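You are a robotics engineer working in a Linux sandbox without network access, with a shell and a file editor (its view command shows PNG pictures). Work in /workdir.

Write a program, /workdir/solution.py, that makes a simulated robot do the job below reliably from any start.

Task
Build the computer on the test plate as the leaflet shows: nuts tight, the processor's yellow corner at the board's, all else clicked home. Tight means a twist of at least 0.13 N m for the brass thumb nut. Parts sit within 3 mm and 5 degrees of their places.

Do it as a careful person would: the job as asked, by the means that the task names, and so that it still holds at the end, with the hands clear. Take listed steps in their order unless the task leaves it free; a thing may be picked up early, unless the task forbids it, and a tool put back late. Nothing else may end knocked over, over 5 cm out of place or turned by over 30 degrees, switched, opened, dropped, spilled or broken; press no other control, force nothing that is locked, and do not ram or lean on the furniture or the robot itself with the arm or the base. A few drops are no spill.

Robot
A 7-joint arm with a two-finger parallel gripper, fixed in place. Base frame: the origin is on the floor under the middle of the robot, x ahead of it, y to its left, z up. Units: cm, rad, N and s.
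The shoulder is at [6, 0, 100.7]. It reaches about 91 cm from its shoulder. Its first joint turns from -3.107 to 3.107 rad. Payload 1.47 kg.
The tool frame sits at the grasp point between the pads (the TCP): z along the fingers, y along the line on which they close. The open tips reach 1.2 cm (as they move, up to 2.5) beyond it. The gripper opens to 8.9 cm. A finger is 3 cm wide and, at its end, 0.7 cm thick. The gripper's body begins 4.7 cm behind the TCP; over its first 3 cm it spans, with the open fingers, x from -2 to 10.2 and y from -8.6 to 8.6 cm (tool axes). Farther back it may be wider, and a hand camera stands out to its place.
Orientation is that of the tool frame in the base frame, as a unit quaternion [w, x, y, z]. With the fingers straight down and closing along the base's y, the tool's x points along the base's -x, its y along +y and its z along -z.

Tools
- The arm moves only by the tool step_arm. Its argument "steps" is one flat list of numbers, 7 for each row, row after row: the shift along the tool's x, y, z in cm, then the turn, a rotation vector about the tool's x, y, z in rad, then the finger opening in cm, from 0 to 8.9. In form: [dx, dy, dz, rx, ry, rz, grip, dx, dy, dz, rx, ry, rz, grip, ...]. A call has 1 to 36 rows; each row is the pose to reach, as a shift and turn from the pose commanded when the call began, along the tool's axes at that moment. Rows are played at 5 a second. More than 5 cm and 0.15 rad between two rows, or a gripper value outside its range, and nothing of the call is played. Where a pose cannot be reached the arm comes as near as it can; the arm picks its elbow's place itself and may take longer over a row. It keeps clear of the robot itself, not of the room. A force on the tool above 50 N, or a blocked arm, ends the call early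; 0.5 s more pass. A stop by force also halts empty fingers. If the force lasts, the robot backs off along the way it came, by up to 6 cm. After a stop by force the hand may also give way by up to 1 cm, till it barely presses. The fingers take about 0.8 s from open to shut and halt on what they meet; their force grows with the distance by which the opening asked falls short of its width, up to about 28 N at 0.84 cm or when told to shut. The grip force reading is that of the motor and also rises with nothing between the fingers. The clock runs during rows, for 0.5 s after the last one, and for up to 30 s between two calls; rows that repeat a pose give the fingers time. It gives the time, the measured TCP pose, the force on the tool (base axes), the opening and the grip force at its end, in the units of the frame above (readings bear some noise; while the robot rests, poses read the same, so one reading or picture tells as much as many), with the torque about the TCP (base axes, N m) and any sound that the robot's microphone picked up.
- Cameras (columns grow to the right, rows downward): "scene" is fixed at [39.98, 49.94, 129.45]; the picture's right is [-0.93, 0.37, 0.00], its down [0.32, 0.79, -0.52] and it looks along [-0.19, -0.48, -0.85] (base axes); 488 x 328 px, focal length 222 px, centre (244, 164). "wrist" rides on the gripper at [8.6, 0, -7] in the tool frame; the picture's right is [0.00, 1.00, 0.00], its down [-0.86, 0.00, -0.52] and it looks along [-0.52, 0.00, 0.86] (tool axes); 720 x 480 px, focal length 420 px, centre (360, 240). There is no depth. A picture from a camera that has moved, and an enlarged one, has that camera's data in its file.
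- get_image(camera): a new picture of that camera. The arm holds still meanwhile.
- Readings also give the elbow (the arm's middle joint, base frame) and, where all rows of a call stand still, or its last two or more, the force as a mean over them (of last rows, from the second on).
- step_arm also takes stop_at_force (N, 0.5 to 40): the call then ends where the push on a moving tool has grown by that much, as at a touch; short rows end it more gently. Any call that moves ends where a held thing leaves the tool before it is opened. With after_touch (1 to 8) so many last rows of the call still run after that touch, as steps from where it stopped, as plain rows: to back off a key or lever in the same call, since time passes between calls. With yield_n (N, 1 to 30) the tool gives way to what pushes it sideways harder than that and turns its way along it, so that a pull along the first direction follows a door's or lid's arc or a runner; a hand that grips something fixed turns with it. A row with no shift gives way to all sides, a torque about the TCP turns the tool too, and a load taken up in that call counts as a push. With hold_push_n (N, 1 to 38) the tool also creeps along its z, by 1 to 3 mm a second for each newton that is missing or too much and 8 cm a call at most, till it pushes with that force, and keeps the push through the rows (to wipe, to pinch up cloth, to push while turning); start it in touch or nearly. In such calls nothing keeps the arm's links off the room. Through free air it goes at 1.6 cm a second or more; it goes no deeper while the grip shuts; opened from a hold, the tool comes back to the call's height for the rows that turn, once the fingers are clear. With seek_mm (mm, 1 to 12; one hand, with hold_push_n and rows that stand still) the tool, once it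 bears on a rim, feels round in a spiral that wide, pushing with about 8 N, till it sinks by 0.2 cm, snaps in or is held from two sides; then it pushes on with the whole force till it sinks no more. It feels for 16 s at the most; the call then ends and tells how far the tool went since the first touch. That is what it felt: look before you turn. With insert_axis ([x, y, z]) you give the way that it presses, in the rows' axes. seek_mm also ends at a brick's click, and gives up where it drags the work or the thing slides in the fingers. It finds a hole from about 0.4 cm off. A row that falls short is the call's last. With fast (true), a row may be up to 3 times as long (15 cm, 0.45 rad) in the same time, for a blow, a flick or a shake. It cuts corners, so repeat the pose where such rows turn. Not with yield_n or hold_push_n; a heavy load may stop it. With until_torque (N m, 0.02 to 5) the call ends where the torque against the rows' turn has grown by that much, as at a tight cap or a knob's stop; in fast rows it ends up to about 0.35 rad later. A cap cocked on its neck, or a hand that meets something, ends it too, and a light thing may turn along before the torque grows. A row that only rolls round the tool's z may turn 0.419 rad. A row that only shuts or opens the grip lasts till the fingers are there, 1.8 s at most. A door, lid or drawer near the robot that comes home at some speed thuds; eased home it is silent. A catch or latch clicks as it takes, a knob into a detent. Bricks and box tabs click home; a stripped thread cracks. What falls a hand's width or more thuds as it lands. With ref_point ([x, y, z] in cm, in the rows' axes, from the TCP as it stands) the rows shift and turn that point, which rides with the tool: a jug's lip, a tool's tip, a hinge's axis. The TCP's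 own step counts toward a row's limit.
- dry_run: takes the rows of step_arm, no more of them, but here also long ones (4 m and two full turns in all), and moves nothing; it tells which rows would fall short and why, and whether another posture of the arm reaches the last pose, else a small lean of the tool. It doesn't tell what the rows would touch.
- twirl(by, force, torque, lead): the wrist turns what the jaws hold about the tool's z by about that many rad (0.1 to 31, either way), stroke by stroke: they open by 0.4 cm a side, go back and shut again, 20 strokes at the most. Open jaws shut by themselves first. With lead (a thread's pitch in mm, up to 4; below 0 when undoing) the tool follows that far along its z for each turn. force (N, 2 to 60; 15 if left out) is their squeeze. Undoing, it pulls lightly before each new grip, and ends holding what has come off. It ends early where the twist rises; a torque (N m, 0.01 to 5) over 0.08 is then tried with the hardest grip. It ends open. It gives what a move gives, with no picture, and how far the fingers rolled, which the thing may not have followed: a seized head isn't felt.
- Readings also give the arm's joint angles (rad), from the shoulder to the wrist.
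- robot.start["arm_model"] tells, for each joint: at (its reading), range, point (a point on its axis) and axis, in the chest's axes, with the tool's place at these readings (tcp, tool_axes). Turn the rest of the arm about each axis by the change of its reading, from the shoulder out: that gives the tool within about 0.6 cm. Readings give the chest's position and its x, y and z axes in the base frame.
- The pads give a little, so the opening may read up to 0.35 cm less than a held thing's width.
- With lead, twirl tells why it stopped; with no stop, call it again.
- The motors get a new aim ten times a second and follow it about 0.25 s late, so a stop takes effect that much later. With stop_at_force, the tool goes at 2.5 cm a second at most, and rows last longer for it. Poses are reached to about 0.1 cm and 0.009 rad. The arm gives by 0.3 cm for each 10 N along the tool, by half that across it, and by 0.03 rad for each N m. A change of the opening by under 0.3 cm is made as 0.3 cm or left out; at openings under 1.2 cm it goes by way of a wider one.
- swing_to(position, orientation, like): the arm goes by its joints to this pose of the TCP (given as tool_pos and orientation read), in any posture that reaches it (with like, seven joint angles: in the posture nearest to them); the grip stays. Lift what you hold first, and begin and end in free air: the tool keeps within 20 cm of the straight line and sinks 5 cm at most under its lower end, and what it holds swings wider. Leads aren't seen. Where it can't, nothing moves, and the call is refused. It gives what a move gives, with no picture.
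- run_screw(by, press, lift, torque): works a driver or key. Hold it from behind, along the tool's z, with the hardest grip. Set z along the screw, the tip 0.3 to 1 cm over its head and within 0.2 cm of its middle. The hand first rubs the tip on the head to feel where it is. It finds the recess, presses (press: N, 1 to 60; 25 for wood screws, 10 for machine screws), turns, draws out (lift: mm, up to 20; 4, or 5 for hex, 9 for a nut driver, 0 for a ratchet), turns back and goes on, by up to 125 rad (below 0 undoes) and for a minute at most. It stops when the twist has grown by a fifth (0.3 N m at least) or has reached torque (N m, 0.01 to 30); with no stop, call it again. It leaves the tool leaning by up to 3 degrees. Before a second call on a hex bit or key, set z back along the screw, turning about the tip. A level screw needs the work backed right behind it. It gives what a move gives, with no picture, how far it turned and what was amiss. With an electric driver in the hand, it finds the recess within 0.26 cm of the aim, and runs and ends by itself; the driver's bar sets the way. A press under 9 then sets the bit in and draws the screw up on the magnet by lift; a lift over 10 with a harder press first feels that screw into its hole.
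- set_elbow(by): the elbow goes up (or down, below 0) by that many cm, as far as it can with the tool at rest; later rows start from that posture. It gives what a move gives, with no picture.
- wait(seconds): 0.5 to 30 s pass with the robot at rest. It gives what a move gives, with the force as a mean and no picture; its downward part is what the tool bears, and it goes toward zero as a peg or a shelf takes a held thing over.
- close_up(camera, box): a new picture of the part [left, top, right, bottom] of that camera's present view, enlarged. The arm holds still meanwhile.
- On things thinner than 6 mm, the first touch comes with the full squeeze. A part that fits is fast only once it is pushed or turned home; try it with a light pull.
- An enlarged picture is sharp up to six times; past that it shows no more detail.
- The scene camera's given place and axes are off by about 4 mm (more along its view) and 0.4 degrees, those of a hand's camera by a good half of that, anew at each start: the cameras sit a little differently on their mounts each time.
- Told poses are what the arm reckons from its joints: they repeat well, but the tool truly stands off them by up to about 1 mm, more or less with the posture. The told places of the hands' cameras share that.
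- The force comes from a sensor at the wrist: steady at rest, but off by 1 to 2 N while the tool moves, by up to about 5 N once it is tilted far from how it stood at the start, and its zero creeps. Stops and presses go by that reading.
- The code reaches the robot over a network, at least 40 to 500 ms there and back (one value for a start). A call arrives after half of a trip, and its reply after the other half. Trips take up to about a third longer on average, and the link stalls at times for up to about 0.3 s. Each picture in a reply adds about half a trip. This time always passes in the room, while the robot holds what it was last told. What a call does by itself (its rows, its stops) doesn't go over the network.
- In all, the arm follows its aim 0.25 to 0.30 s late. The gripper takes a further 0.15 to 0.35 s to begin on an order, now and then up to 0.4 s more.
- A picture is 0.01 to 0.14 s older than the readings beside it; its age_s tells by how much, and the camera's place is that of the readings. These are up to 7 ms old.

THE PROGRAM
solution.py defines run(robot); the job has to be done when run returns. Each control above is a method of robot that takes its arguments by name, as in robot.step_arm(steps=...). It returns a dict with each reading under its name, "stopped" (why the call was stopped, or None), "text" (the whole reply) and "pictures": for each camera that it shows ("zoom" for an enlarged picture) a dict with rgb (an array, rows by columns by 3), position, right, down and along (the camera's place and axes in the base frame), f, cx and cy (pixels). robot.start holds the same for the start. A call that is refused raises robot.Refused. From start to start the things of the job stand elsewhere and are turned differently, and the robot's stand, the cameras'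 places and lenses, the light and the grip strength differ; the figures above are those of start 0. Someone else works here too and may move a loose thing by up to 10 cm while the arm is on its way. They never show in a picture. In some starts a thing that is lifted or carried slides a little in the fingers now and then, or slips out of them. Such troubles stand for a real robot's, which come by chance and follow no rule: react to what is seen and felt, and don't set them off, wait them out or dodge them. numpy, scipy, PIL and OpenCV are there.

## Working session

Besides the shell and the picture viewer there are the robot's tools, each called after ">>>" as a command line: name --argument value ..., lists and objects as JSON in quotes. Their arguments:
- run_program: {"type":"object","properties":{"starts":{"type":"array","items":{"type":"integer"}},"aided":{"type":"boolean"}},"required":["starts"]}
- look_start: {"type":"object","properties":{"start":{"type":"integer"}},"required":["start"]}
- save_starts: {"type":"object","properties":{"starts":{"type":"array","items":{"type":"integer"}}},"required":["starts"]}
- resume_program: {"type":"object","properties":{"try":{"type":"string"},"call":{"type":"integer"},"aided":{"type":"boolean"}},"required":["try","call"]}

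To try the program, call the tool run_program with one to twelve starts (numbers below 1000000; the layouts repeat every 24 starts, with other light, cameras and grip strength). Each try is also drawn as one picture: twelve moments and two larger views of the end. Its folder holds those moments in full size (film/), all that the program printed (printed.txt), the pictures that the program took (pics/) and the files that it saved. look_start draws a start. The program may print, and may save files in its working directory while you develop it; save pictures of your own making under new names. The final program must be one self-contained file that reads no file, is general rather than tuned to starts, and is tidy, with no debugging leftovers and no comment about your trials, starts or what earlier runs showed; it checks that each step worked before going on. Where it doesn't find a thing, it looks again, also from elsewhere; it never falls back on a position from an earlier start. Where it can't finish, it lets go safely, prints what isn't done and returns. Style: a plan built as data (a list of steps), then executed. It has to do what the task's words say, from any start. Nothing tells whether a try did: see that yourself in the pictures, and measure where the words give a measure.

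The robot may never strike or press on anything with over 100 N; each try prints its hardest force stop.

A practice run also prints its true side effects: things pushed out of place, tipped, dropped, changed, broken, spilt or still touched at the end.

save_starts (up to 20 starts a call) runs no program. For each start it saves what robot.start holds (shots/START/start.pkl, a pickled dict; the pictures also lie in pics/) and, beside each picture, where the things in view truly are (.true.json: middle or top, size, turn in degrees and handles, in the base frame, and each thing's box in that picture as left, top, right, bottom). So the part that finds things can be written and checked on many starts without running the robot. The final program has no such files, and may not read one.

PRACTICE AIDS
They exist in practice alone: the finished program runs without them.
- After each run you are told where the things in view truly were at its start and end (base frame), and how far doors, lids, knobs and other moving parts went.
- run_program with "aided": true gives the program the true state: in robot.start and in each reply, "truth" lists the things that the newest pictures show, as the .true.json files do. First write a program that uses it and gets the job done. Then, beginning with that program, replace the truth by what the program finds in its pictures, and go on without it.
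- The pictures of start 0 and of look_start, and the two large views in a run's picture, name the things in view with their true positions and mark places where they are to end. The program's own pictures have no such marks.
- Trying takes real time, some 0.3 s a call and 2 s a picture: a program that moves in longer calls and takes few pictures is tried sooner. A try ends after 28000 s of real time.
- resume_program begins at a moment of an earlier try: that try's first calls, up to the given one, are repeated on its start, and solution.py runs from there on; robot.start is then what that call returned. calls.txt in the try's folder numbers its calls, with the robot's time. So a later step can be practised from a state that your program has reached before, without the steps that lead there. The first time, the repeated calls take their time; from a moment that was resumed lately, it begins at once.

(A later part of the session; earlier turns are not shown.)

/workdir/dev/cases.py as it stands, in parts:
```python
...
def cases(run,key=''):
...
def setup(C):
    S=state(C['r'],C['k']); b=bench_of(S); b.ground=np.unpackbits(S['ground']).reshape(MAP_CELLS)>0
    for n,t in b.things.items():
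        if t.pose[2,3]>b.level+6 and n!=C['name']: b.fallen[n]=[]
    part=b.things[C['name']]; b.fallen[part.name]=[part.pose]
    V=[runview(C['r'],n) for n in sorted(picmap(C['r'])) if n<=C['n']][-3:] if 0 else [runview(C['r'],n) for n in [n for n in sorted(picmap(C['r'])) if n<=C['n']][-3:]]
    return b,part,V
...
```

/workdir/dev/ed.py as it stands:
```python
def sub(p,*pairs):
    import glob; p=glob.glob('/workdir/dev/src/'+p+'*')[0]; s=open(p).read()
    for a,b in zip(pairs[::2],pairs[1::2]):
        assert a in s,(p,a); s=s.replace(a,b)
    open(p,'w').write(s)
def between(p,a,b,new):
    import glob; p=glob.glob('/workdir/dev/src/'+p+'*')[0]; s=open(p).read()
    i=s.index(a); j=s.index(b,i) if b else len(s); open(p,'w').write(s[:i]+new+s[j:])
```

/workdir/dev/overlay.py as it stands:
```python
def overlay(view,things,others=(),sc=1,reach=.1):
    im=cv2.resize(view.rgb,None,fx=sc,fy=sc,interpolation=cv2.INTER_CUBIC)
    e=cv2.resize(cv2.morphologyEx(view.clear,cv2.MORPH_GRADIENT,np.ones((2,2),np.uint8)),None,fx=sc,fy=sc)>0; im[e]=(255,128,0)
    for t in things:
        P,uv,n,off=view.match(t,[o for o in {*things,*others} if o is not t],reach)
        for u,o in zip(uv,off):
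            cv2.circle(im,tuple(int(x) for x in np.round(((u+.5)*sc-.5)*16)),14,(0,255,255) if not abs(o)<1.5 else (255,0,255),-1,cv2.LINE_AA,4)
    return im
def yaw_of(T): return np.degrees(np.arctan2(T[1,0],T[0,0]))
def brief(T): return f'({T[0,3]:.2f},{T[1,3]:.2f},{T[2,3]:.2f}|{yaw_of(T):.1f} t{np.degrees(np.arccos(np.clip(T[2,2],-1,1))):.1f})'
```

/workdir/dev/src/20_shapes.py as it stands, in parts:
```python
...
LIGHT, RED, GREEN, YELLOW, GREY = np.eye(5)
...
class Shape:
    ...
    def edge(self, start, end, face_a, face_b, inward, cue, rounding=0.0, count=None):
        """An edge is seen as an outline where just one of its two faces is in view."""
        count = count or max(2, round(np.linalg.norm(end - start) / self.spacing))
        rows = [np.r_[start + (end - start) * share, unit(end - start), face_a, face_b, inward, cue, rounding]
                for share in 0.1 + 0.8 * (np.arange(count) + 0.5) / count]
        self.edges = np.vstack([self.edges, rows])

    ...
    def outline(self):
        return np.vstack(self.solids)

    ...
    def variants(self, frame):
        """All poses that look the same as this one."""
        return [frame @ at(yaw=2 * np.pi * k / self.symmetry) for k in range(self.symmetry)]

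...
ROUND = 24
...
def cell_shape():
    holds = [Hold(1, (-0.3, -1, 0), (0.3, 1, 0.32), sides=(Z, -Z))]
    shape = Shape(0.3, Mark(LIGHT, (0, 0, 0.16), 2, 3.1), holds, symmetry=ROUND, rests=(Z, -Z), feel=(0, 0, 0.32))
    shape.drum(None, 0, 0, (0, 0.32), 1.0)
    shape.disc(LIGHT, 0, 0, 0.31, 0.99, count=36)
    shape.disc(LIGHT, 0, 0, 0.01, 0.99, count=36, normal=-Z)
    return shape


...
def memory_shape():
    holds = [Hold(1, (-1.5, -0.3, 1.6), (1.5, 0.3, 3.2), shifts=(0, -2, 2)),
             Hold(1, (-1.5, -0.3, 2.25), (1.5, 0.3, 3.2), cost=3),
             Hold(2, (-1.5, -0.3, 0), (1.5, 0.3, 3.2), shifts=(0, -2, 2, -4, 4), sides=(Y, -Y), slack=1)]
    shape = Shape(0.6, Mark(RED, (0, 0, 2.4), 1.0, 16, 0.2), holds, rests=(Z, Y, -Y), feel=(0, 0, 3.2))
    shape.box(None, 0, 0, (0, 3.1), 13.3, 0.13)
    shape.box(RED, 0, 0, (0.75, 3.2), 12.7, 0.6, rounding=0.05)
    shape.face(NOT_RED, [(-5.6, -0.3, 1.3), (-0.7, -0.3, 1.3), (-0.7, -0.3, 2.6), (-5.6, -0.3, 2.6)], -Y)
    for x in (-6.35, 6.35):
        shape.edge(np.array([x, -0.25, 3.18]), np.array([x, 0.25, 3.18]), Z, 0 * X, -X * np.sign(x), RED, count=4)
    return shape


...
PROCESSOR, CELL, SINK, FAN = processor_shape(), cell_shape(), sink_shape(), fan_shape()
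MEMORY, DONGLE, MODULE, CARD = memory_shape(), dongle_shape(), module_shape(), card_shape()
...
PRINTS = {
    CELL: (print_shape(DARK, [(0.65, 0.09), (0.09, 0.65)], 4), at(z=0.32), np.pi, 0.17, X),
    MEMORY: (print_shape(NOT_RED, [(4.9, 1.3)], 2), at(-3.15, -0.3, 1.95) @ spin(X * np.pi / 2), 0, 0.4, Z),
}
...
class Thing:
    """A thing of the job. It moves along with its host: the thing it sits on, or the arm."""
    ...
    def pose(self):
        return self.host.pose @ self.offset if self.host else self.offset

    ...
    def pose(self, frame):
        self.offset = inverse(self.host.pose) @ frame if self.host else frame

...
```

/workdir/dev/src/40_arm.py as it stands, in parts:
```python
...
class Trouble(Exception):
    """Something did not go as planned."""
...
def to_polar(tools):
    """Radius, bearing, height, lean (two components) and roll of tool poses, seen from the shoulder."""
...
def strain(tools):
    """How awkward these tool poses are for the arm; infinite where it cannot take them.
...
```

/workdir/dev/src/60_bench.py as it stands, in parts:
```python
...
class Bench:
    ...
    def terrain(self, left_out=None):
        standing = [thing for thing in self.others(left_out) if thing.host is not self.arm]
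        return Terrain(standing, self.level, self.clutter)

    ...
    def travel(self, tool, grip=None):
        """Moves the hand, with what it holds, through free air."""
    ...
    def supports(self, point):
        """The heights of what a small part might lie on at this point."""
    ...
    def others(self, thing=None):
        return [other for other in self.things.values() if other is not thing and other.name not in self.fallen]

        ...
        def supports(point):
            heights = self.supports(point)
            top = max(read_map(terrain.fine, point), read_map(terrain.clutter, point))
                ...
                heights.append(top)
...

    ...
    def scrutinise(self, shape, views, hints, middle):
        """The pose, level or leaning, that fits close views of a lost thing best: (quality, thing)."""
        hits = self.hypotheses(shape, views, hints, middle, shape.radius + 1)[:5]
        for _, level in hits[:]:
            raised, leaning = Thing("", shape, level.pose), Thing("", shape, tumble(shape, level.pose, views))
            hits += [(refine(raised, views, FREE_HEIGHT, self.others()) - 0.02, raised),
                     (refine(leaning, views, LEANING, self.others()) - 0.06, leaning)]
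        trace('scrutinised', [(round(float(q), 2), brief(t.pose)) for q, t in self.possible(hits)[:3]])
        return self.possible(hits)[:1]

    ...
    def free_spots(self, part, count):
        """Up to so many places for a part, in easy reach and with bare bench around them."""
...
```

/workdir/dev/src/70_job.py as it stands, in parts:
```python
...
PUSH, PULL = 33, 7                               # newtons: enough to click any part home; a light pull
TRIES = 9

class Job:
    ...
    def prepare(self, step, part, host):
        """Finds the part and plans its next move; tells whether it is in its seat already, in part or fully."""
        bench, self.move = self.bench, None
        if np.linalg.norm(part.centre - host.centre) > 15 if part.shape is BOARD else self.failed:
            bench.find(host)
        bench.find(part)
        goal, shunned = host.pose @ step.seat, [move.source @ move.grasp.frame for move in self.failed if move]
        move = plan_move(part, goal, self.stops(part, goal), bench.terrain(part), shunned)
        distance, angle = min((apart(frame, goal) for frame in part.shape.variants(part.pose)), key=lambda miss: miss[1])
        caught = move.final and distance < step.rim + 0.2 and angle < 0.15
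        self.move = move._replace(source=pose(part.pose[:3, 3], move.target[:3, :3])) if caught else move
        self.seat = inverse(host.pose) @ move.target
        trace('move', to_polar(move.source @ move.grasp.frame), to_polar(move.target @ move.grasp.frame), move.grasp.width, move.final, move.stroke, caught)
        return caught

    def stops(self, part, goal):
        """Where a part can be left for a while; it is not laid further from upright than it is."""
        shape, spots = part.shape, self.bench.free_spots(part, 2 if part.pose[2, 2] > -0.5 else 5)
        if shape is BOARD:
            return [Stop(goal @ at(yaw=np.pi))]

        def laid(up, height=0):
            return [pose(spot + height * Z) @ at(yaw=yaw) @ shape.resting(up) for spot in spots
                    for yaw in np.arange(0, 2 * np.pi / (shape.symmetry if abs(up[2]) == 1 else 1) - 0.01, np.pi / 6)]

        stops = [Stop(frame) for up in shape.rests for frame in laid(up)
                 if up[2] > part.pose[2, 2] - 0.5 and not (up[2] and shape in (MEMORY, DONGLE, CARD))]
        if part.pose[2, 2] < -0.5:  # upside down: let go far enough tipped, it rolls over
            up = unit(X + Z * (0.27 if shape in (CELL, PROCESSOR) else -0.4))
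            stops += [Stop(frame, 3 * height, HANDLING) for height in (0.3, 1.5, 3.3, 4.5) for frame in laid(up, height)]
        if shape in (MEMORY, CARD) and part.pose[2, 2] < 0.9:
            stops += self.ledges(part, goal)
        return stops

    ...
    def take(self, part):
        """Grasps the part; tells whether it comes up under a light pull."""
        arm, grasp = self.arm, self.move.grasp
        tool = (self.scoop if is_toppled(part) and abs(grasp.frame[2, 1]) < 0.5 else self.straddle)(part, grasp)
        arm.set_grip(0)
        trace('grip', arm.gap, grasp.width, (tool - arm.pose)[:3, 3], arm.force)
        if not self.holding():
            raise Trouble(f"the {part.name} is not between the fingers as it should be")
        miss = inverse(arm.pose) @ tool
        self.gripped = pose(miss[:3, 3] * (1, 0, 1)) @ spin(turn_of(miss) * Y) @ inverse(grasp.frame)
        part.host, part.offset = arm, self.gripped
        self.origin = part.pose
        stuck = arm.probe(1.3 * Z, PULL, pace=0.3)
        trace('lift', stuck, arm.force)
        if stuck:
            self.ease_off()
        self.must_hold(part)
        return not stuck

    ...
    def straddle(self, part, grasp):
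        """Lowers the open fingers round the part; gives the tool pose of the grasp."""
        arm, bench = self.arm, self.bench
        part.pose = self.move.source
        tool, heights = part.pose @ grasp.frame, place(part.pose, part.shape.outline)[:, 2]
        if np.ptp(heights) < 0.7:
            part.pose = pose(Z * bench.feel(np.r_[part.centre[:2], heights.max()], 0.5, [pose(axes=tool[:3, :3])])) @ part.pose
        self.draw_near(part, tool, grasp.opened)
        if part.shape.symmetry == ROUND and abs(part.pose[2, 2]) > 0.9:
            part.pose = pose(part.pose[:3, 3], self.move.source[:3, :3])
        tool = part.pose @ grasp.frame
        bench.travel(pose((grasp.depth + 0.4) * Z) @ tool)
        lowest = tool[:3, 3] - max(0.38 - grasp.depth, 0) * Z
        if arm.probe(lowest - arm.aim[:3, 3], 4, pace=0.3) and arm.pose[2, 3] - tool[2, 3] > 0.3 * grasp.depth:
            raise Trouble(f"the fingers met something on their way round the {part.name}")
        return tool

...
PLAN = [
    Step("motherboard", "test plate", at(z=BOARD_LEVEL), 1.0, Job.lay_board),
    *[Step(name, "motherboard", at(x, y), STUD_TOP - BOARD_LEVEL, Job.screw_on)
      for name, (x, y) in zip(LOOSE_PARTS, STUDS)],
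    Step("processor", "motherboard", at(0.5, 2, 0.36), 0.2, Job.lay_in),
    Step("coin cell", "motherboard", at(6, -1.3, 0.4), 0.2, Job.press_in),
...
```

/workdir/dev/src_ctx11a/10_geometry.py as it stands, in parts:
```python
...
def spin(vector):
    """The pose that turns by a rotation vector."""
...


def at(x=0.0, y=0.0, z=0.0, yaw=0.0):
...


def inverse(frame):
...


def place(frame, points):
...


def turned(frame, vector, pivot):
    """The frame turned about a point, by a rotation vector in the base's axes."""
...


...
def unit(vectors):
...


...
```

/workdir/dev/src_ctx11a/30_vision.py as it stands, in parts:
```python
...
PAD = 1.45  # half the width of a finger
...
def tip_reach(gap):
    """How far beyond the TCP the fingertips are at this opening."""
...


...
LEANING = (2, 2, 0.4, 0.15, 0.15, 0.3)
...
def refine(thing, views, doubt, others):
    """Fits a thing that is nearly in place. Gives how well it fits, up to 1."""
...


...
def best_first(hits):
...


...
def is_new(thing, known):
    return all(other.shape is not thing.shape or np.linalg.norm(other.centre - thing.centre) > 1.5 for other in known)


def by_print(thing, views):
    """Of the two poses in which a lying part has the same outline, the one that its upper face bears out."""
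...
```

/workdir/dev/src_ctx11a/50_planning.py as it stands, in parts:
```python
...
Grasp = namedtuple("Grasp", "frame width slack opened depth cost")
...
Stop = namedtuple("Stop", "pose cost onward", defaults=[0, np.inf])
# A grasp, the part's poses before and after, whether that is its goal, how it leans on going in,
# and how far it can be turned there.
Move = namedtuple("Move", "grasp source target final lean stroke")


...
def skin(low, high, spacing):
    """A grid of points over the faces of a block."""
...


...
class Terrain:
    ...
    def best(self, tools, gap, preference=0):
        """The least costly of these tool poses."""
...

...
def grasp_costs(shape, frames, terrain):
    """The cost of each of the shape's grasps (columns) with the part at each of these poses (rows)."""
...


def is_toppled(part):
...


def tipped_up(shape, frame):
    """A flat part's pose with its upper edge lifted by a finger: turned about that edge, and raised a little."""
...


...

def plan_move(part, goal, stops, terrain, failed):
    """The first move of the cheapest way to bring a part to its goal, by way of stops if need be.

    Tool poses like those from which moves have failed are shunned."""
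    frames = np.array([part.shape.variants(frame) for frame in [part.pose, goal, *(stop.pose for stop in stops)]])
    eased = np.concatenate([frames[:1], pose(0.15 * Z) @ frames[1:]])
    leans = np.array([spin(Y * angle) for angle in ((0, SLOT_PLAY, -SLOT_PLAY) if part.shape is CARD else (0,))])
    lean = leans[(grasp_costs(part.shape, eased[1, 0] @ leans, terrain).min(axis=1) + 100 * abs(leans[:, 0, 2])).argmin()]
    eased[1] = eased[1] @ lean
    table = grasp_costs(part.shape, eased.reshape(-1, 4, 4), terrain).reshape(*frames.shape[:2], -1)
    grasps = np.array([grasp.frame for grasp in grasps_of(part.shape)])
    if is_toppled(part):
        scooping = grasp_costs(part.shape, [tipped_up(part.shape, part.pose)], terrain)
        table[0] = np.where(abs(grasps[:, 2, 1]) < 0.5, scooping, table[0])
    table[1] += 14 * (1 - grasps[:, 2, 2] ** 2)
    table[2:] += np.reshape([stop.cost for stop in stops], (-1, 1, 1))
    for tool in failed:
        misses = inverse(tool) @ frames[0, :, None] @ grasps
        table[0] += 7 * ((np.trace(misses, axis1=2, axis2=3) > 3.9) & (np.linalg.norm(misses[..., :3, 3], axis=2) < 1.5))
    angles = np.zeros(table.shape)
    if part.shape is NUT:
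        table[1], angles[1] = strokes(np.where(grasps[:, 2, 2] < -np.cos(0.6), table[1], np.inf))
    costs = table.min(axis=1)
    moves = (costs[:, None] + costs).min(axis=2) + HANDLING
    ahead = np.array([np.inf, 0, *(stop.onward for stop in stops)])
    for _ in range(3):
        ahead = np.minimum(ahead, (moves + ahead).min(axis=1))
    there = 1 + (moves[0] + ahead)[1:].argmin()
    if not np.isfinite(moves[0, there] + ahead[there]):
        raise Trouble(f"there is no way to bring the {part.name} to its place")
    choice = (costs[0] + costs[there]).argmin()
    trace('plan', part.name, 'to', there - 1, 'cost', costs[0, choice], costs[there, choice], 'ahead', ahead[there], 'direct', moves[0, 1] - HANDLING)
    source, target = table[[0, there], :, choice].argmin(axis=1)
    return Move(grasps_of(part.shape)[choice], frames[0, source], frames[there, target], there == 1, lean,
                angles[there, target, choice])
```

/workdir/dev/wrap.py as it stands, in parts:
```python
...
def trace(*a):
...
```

View /workdir/view/a.png

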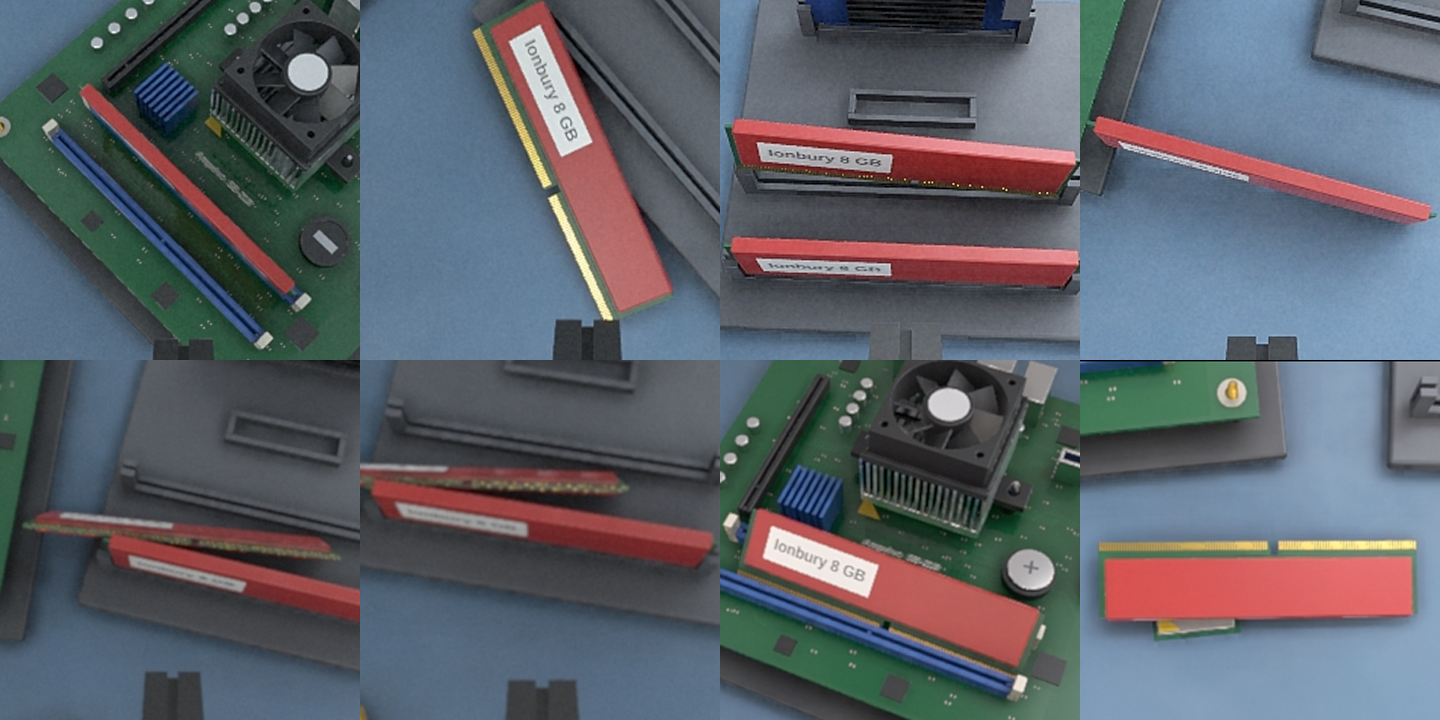

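```bash
cd /workdir/dev; cat > /tmp/e1.py <<'EOF'
import sys; sys.path.insert(0,'/workdir/dev')
from ed import *
sub('20','''    for x in (-6.35, 6.35):
''','''    for side, (z, inward) in product((Y, -Y), ((0.02, Z), (0.42, -Z))):
        shape.edge(0.07 * side + (-6.5, 0, z), 0.07 * side + (6.5, 0, z), side, 0 * X, inward, YELLOW + LIGHT / 2, count=8)
    for x in (-6.35, 6.35):
''','''symmetry=ROUND, rests=(Z, -Z), feel=(0, 0, 0.32))
''','''symmetry=ROUND, rests=(Z, -Z, X), feel=(0, 0, 0.32))
''')
sub('30','''    return all(other.shape is not thing.shape or np.linalg.norm(other.centre - thing.centre) > 1.5 for other in known)
''','''    alike = (CELL, FAN) if thing.shape is CELL else (thing.shape,)  # the fan's hub looks like the cell
    return all(np.linalg.norm(other.centre - thing.centre) > 1.5 for other in known if other.shape in alike)
''')
sub('60','''        trace('scrutinised',''','''        for (_, best), axis in product(best_first(hits)[:2], range(3)):
            twin = Thing("", shape, turned(best.pose, np.pi * best.pose[:3, axis], best.centre))
            hits.append((refine(twin, views, LEANING, self.others()) - 0.06, twin))
        trace('scrutinised',''','''        """The pose, level or leaning, that fits close views of a lost thing best: (quality, thing)."""
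''','''        """The pose, level or leaning, any way round, that fits close views of a lost thing best: (quality, thing)."""
''')
sub('50','''# A grasp, the part's poses before and after, whether that is its goal, how it leans on going in,
# and how far it can be turned there.
Move = namedtuple("Move", "grasp source target final lean stroke")
''','''# A grasp, the part's poses before and after, whether it is scooped up, whether it goes to its goal,
# how it leans on going in, and how far it can be turned there.
Move = namedtuple("Move", "grasp source target scooped final lean stroke", defaults=[False, False, None, 0])
''','''def plan_move(part, goal, stops, terrain, failed):
    """The first move of the cheapest way to bring a part to its goal, by way of stops if need be.

    Tool poses like those from which moves have failed are shunned."""
''','''def shunning(tools, failed):
    """A cost for tool poses like those from which moves have failed."""
    misses = [inverse(move.source @ move.grasp.frame) @ tools for move in failed if move]
    return sum(7 * ((np.trace(miss, axis1=-2, axis2=-1) > 3.9) & (np.linalg.norm(miss[..., :3, 3], axis=-1) < 1.5))
               for miss in misses)


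def plan_move(part, goal, stops, terrain, failed):
    """The first move of the cheapest way, if any, to bring a part to its goal, by way of stops if need be."""
''','''    if is_toppled(part):
        scooping = grasp_costs(part.shape, [tipped_up(part.shape, part.pose)], terrain)
        table[0] = np.where(abs(grasps[:, 2, 1]) < 0.5, scooping, table[0])
''','''    scooped = is_toppled(part) & (abs(grasps[:, 2, 1]) < 0.5)
    if scooped.any():
        table[0] = np.where(scooped, grasp_costs(part.shape, [tipped_up(part.shape, part.pose)], terrain), table[0])
    table[0] += shunning(frames[0, :, None] @ grasps, failed)
''','''    for tool in failed:
        misses = inverse(tool) @ frames[0, :, None] @ grasps
        table[0] += 7 * ((np.trace(misses, axis1=2, axis2=3) > 3.9) & (np.linalg.norm(misses[..., :3, 3], axis=2) < 1.5))
''','','''        raise Trouble(f"there is no way to bring the {part.name} to its place")
''','''        return None
''','''frames[there, target], there == 1, lean,
                angles[there, target, choice])
''','''frames[there, target], scooped[choice], there == 1,
                lean, angles[there, target, choice])


@lru_cache(None)
def surface(shape):
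    """Points all over a shape's blocks and drums."""
    points = []
    for solid in shape.solids:
        low, high = solid.min(axis=0), solid.max(axis=0)
        grid = skin(low, high, 0.12)
        radii, limits = (np.linalg.norm((each - (low + high) / 2)[:, :2], axis=1) for each in (grid, solid))
        points.append(grid[radii < limits.max() + 0.01])
    return np.vstack(points)


def pinches_along(points, axes):
    """Grasps with the tool in these axes, at any place along a part and to any depth; points are its surface."""
    local = points @ axes
    middle = local[:, 0].mean()
    for shift in middle + np.linspace(-1, 1, 9) * (np.ptp(local[:, 0]) / 2 + 0.4):
        within = local[abs(local[:, 0] - shift) < PAD - 0.15]
        for depth in (0.25, 0.4, 0.6, 0.9, 1.3, 1.8):
            tip = within[:, 2].min() + depth
            zone = within[within[:, 2] <= tip]
            low, high = zone[:, 1].min(), zone[:, 1].max()
            sides = zone[zone[:, 1] < low + 0.1], zone[zone[:, 1] > high - 0.1]
            width, bite = high - low, min(tip - side[:, 2].min() for side in sides)
            if not (0.14 < width < 7.5 and bite > 0.15):
                continue
            offset = np.max([side.min(axis=0) for side in sides], axis=0) - np.min([side.max(axis=0) for side in sides], axis=0)
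            skew = min(np.linalg.norm(offset[::2].clip(0)) / width, 0.7)
            frame, width = pose(axes @ (shift, (low + high) / 2, tip - tip_reach(width)), axes), round(width, 1)
            cost = 2 / bite + 15 * skew + 0.5 * abs(shift - middle)
            yield Grasp(frame, width, width - 0.08, width + 1, depth, cost)
            yield Grasp(frame, width, width - 0.08, width + 0.5, depth, cost + 3)


def pinches(part):
    """Rough grasps for a part that leans or is hemmed in: across one of its axes, or more nearly level."""
    shape, up, grasps = part.shape, part.pose[2, :3], []
    across = [frame[:3, 1] for frame in shape.variants(np.eye(4))[:12:2]] if shape.symmetry == ROUND else [X, Y]
    for axis, share, side in product([*across, Z], (0, 0.5, 1), (1, -1)):
        closing = side * unit(axis - share * (axis @ up) * up)
        if abs(closing @ up) < 0.7 and closing @ axis * side > 0.5 and (not share or abs(axis @ up) > 0.15):
            forward = unit(np.cross(up, closing))
            frame = pose(axes=np.array([forward, closing, np.cross(forward, closing)]).T)
            for tilt in np.radians([0, 15, 30, 45, -15]):
                if np.isfinite(strain(pose(part.centre + 2 * Z, (part.pose @ frame @ spin(Y * tilt))[:3, :3]))):
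                    grasps += pinches_along(surface(shape), (frame @ spin(Y * tilt))[:3, :3])
    return grasps


def plan_rescue(part, spots, terrain, failed):
    """A move that takes a part, held anyhow, from an awkward place to bare bench."""
    options = []
    for grasp in pinches(part):
        tools = (part.pose @ grasp.frame)[None]
        options.append(((terrain.cost(tools, grasp.width, grasp.opened) + shunning(tools, failed))[0] + grasp.cost, grasp))
    lying = pose(axes=part.pose[:3, :3])
    lying = pose(-part.shape.outline.mean(axis=0) @ lying[:3, :3].T * (1, 1, 0) - Z * place(lying, part.shape.outline)[:, 2].min()) @ lying
    targets = np.array([pose(spot + 0.3 * Z) @ at(yaw=k * np.pi / 6) @ lying for spot in spots for k in range(12)])
    for cost, grasp in sorted(options, key=lambda option: option[0])[:20 * len(spots)]:
        costs = cost + terrain.cost(targets @ grasp.frame, grasp.width, grasp.opened)
        if np.isfinite(costs.min()):
            trace('rescue', cost, grasp.cost, grasp.width, grasp.opened, grasp.depth, to_polar(part.pose @ grasp.frame)[3:], len(options))
            return Move(grasp, part.pose, targets[costs.argmin()])
    raise Trouble(f"there is no way to bring the {part.name} to its place")
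''')
sub('70','''        goal, shunned = host.pose @ step.seat, [move.source @ move.grasp.frame for move in self.failed if move]
        move = plan_move(part, goal, self.stops(part, goal), bench.terrain(part), shunned)
''','''        goal, terrain = host.pose @ step.seat, bench.terrain(part)
        move = (plan_move(part, goal, self.stops(part, goal), terrain, self.failed)
                or plan_rescue(part, bench.free_spots(part, 2), terrain, self.failed))
''','''(self.scoop if is_toppled(part) and abs(grasp.frame[2, 1]) < 0.5 else self.straddle)''','''(self.scoop if self.move.scooped else self.straddle)''',
'''        bench.travel(pose((grasp.depth + 0.4) * Z) @ tool)
        lowest = tool[:3, 3] - max(0.38 - grasp.depth, 0) * Z
''','''        back = unit(Z - tool[2, 1] * tool[:3, 1])
        bench.travel(pose((grasp.depth + 0.4) * back) @ tool)
        lowest = tool[:3, 3] - max(0.38 - grasp.depth, 0) * back
''','''for up in shape.rests for frame in laid(up)
                 if up[2] > part.pose[2, 2] - 0.5 and not (up[2] and shape in (MEMORY, DONGLE, CARD))]
''','''for up in shape.rests for frame in laid(up)
                 if up[2] > part.pose[2, 2] - 0.5 and shape not in ((MEMORY, DONGLE, CARD) if up[2] else (CELL,))]
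''','TRIES = 9','TRIES = 14')
EOF
python3 /tmp/e1.py; cat > t_resc.py <<'EOF'
from cases import *
P=[]
def tr(*a):
    if a[0]=='rescue': P[:]=['cost %.0f/%.0f w%.1f o%.1f d%.2f'%a[1:6],a[6].round(1),a[7]]
lib.trace=tr
for i,C in enumerate(c for c in cases(sys.argv[1]) if (not sys.argv[3:] and 8<c['tilt']<175 and abs(c['tilt']-90)>3) or c['id'] in sys.argv[3:]):
    if i%2!=int(sys.argv[2]): continue
    b,part,V=setup(C); t0=time.time(); P.clear()
    H=b.scrutinise(part.shape,V,[],C['c']+C['err'])
    if not H: print(C['id'],part.name[:12],C['tilt'],'NONE'); continue
    q,g=H[0]; part.pose=by_print(g,V) if g.shape in PRINTS else g.pose; del b.fallen[part.name]
    sunk=np.subtract([b.level,*b.supports(part.centre)],place(part.pose,part.shape.outline)[:,2].min()); part.pose=pose(sunk[sunk<.35].max(initial=0)*Z)@part.pose
    step=[s for s in PLAN if s.part==part.name][0]; goal=b.things[step.host].pose@step.seat; job=Job.__new__(Job); job.bench=b; T=b.terrain(part); t1=time.time()
    m=plan_move(part,goal,job.stops(part,goal),T,[])
    try: plan_rescue(part,b.free_spots(part,2),T,[])
    except Trouble: P[:]=['NO RESCUE']
    print(C['id'],part.name[:13],'q%.2f t%.0f/%.0f'%(q,np.degrees(np.arccos(np.clip(part.pose[2,2],-1,1))),C['tilt']),'plan' if m else '-',*P,'%.0fs'%(time.time()-t1),flush=True)
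EOF
(python3 t_resc.py 055_ 0 > /tmp/o0 2>&1 & python3 t_resc.py 055_ 1 > /tmp/o1 2>&1; wait; sort /tmp/o0 /tmp/o1)
```

```text
126:1051 first memory  q0.91 t77/76 plan cost 9/6 w3.2 o4.2 d0.60 [-0.2 -0.2  0.8] 1696 13s
126:1147 dongle q0.84 t74/73 - cost 4/3 w1.7 o2.7 d0.90 [-0.2  0.2 -2.2] 2438 3s
126:139 first nut q0.70 t59/57 plan cost 3/3 w1.9 o2.9 d1.80 [-0.   0.   0.9] 6520 10s
126:274 processor q0.84 t10/12 plan cost 8/5 w3.7 o4.7 d0.60 [-0.3 -0.1 -0.7] 1762 2s
126:828 heat sink 29.0 NONE
126:974 second memory q0.86 t11/11 plan cost 2/1 w0.6 o1.6 d1.80 [-0.1 -0.1  0.8] 2694 4s
127:1091 graphics card q0.91 t104/75 - cost 12/6 w5.1 o6.1 d0.40 [-0.5 -0.3 -0.6] 690 8s
127:769 dongle q0.83 t108/108 - cost 2/2 w0.9 o1.9 d1.30 [0.  0.  1.3] 1936 3s
128:1044 fan q0.61 t8/11 plan cost 2/1 w5.0 o6.0 d1.80 [ 0.  -0.  -0.4] 1728 2s
128:1117 second memory q0.53 t13/150 - cost 6/4 w0.6 o1.6 d1.80 [0.  0.2 1.4] 2972 4s
128:1446 graphics card q0.86 t106/74 - NO RESCUE 9s
128:148 first nut q0.61 t0/140 plan cost 4/3 w1.8 o2.8 d0.90 [-0.1 -0.2 -0.3] 1224 5s
128:927 heat sink q0.71 t33/31 plan cost 1/1 w5.6 o6.6 d1.80 [ 0.  -0.  -0.5] 2536 3s
129:1129 power module q0.82 t73/72 plan cost 4/2 w5.2 o6.2 d1.30 [-0.   0.  -0.2] 2246 6s
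129:864 second memory q0.78 t58/55 - cost 16/15 w1.6 o2.6 d0.90 [ 0.2 -0.1  1.2] 1628 9s
130:140 first nut q0.66 t104/108 plan cost 3/3 w1.2 o2.2 d1.30 [-0.   0.  -0.2] 6192 17s
130:1515 graphics card q0.47 t90/44 - NO RESCUE 7s
130:734 heat sink 21.0 NONE
130:804 fan q0.77 t36/37 plan cost 2/2 w5.0 o6.0 d1.30 [0.  0.  1.2] 2160 2s
130:877 second memory q0.91 t111/112 - cost 13/13 w3.1 o4.1 d1.30 [0.  0.  1.2] 1588 10s
130:960 first memory  q0.43 t90/112 - cost 16/11 w2.4 o3.4 d0.25 [-0.5  0.2 -2. ] 916 10s
131:1214 graphics card q0.80 t106/106 - cost 9/8 w6.0 o7.0 d0.25 [-0.2 -0.   0.1] 704 7s
131:548 coin cell 95.0 NONE
131:768 second memory q0.89 t68/67 plan cost 8/6 w2.6 o3.6 d1.30 [-0.2  0.2 -2.2] 1446 10s
131:800 second memory q0.89 t64/63 plan cost 9/6 w3.3 o4.3 d1.30 [ 0.3 -0.5  1. ] 2214 11s
131:868 second memory q0.79 t17/16 - cost 4/4 w0.6 o1.6 d1.80 [0.2 0.2 0.9] 2852 3s
131:941 first memory  q0.84 t51/51 - cost 11/6 w0.7 o1.7 d0.60 [ 0.2 -0.7  1.2] 2588 8s
134:1180 graphics card q0.94 t95/95 plan cost 4/3 w5.8 o6.8 d0.90 [-0.  -0.1  1.5] 1060 8s
134:1219 graphics card q0.90 t104/77 plan cost 4/3 w5.8 o6.8 d1.30 [-0.2  0.2 -1.8] 1736 8s
134:591 second memory q0.83 t75/70 - cost 11/11 w2.6 o3.6 d0.90 [0.  0.  1.3] 1918 11s
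134:664 first memory  q0.44 t90/70 plan cost 10/8 w3.2 o4.2 d0.60 [0.  0.  1.3] 916 12s
```

```bash
cd /workdir/dev; ls; wc -l src/*; cat build.py
```

```text
ba1.py
base0.py
board007.pkl
build.py
cases.py
data.py
dropcrop.py
dropmont.py
drops.py
ds.py
e1.py
e10.py
e2.py
e3.py
e31.py
e32.py
e33.py
e34.py
e35.py
e36.py
e37.py
e38.py
e39.py
e4.py
e40.py
e41.py
e42.py
e5.py
e6.py
e7.py
e8.py
e9.py
ed.py
eng0.py
fitboard.py
fitboard2.py
fitholder.py
fitsmall.py
hov.py
kin0.py
last.sh
lib.py
lost.sh
mont.py
mount10.pkl
mounts.pkl
overlay.py
p0.py
p1.py
p2.py
p3.py
p4.py
resid.py
s1.py
sl.sh
src
src_ctx10a
src_ctx11a
src_ctx5
src_ctx7a
src_ctx8a
src_ctx9a
t_a.py
t_bench.py
t_c1.py
t_c2.py
t_cal.py
t_cal2.py
t_card.py
t_card2.py
t_card3.py
t_cardgeo.py
t_cl.py
t_close.py
t_detect.py
t_flip.py
t_flip2.py
t_g1.py
t_grasps.py
t_lost.py
t_miss.py
t_n.py
t_refit.py
t_resc.py
t_route.py
t_sing.py
t_sw.py
t_v.py
tools.py
tr.sh
vm.py
wrap.py
x1.py
x2.py
x3.py
x4.py
x5.py
x_drop.py
x_swing.py
x_swing2.py
x_thin.py
x_upset.py
xa.py
xb.py
    73 src/10_geometry.py
   348 src/20_shapes.py
   329 src/30_vision.py
   212 src/40_arm.py
   280 src/50_planning.py
   325 src/60_bench.py
   429 src/70_job.py
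  1996 total
"""build.py final | dev [extra.py] [resume=RUN:CALL]"""
import sys,glob,re
src=''.join(open(f).read() for f in sorted(glob.glob('/workdir/dev/src/*.py')))
if sys.argv[1]=='final':
    out=''.join(l for l in src.splitlines(True) if not re.match(r'\s*(trace|show|keep)\(',l))
else:
    out=src+open('/workdir/dev/overlay.py').read()+'CALL0=0\n'+open('/workdir/dev/wrap.py').read()
    for a in sys.argv[2:]:
        if a.startswith('resume='):
            run,call=a[7:].split(':'); d=f'/workdir/runs/{run}'
            out+=f'CALL0={call}\nSTATE="{d}/state{int(call):04d}.pkl"\ndef main(robot):\n    job=Job(robot); job.carry_out(restore(job,STATE))\n'
        else: out+=open('/workdir/dev/'+a).read()
compile(out,'s','exec'); open('/workdir/solution.py','w').write(out); print(len(out.splitlines()),'lines')
```

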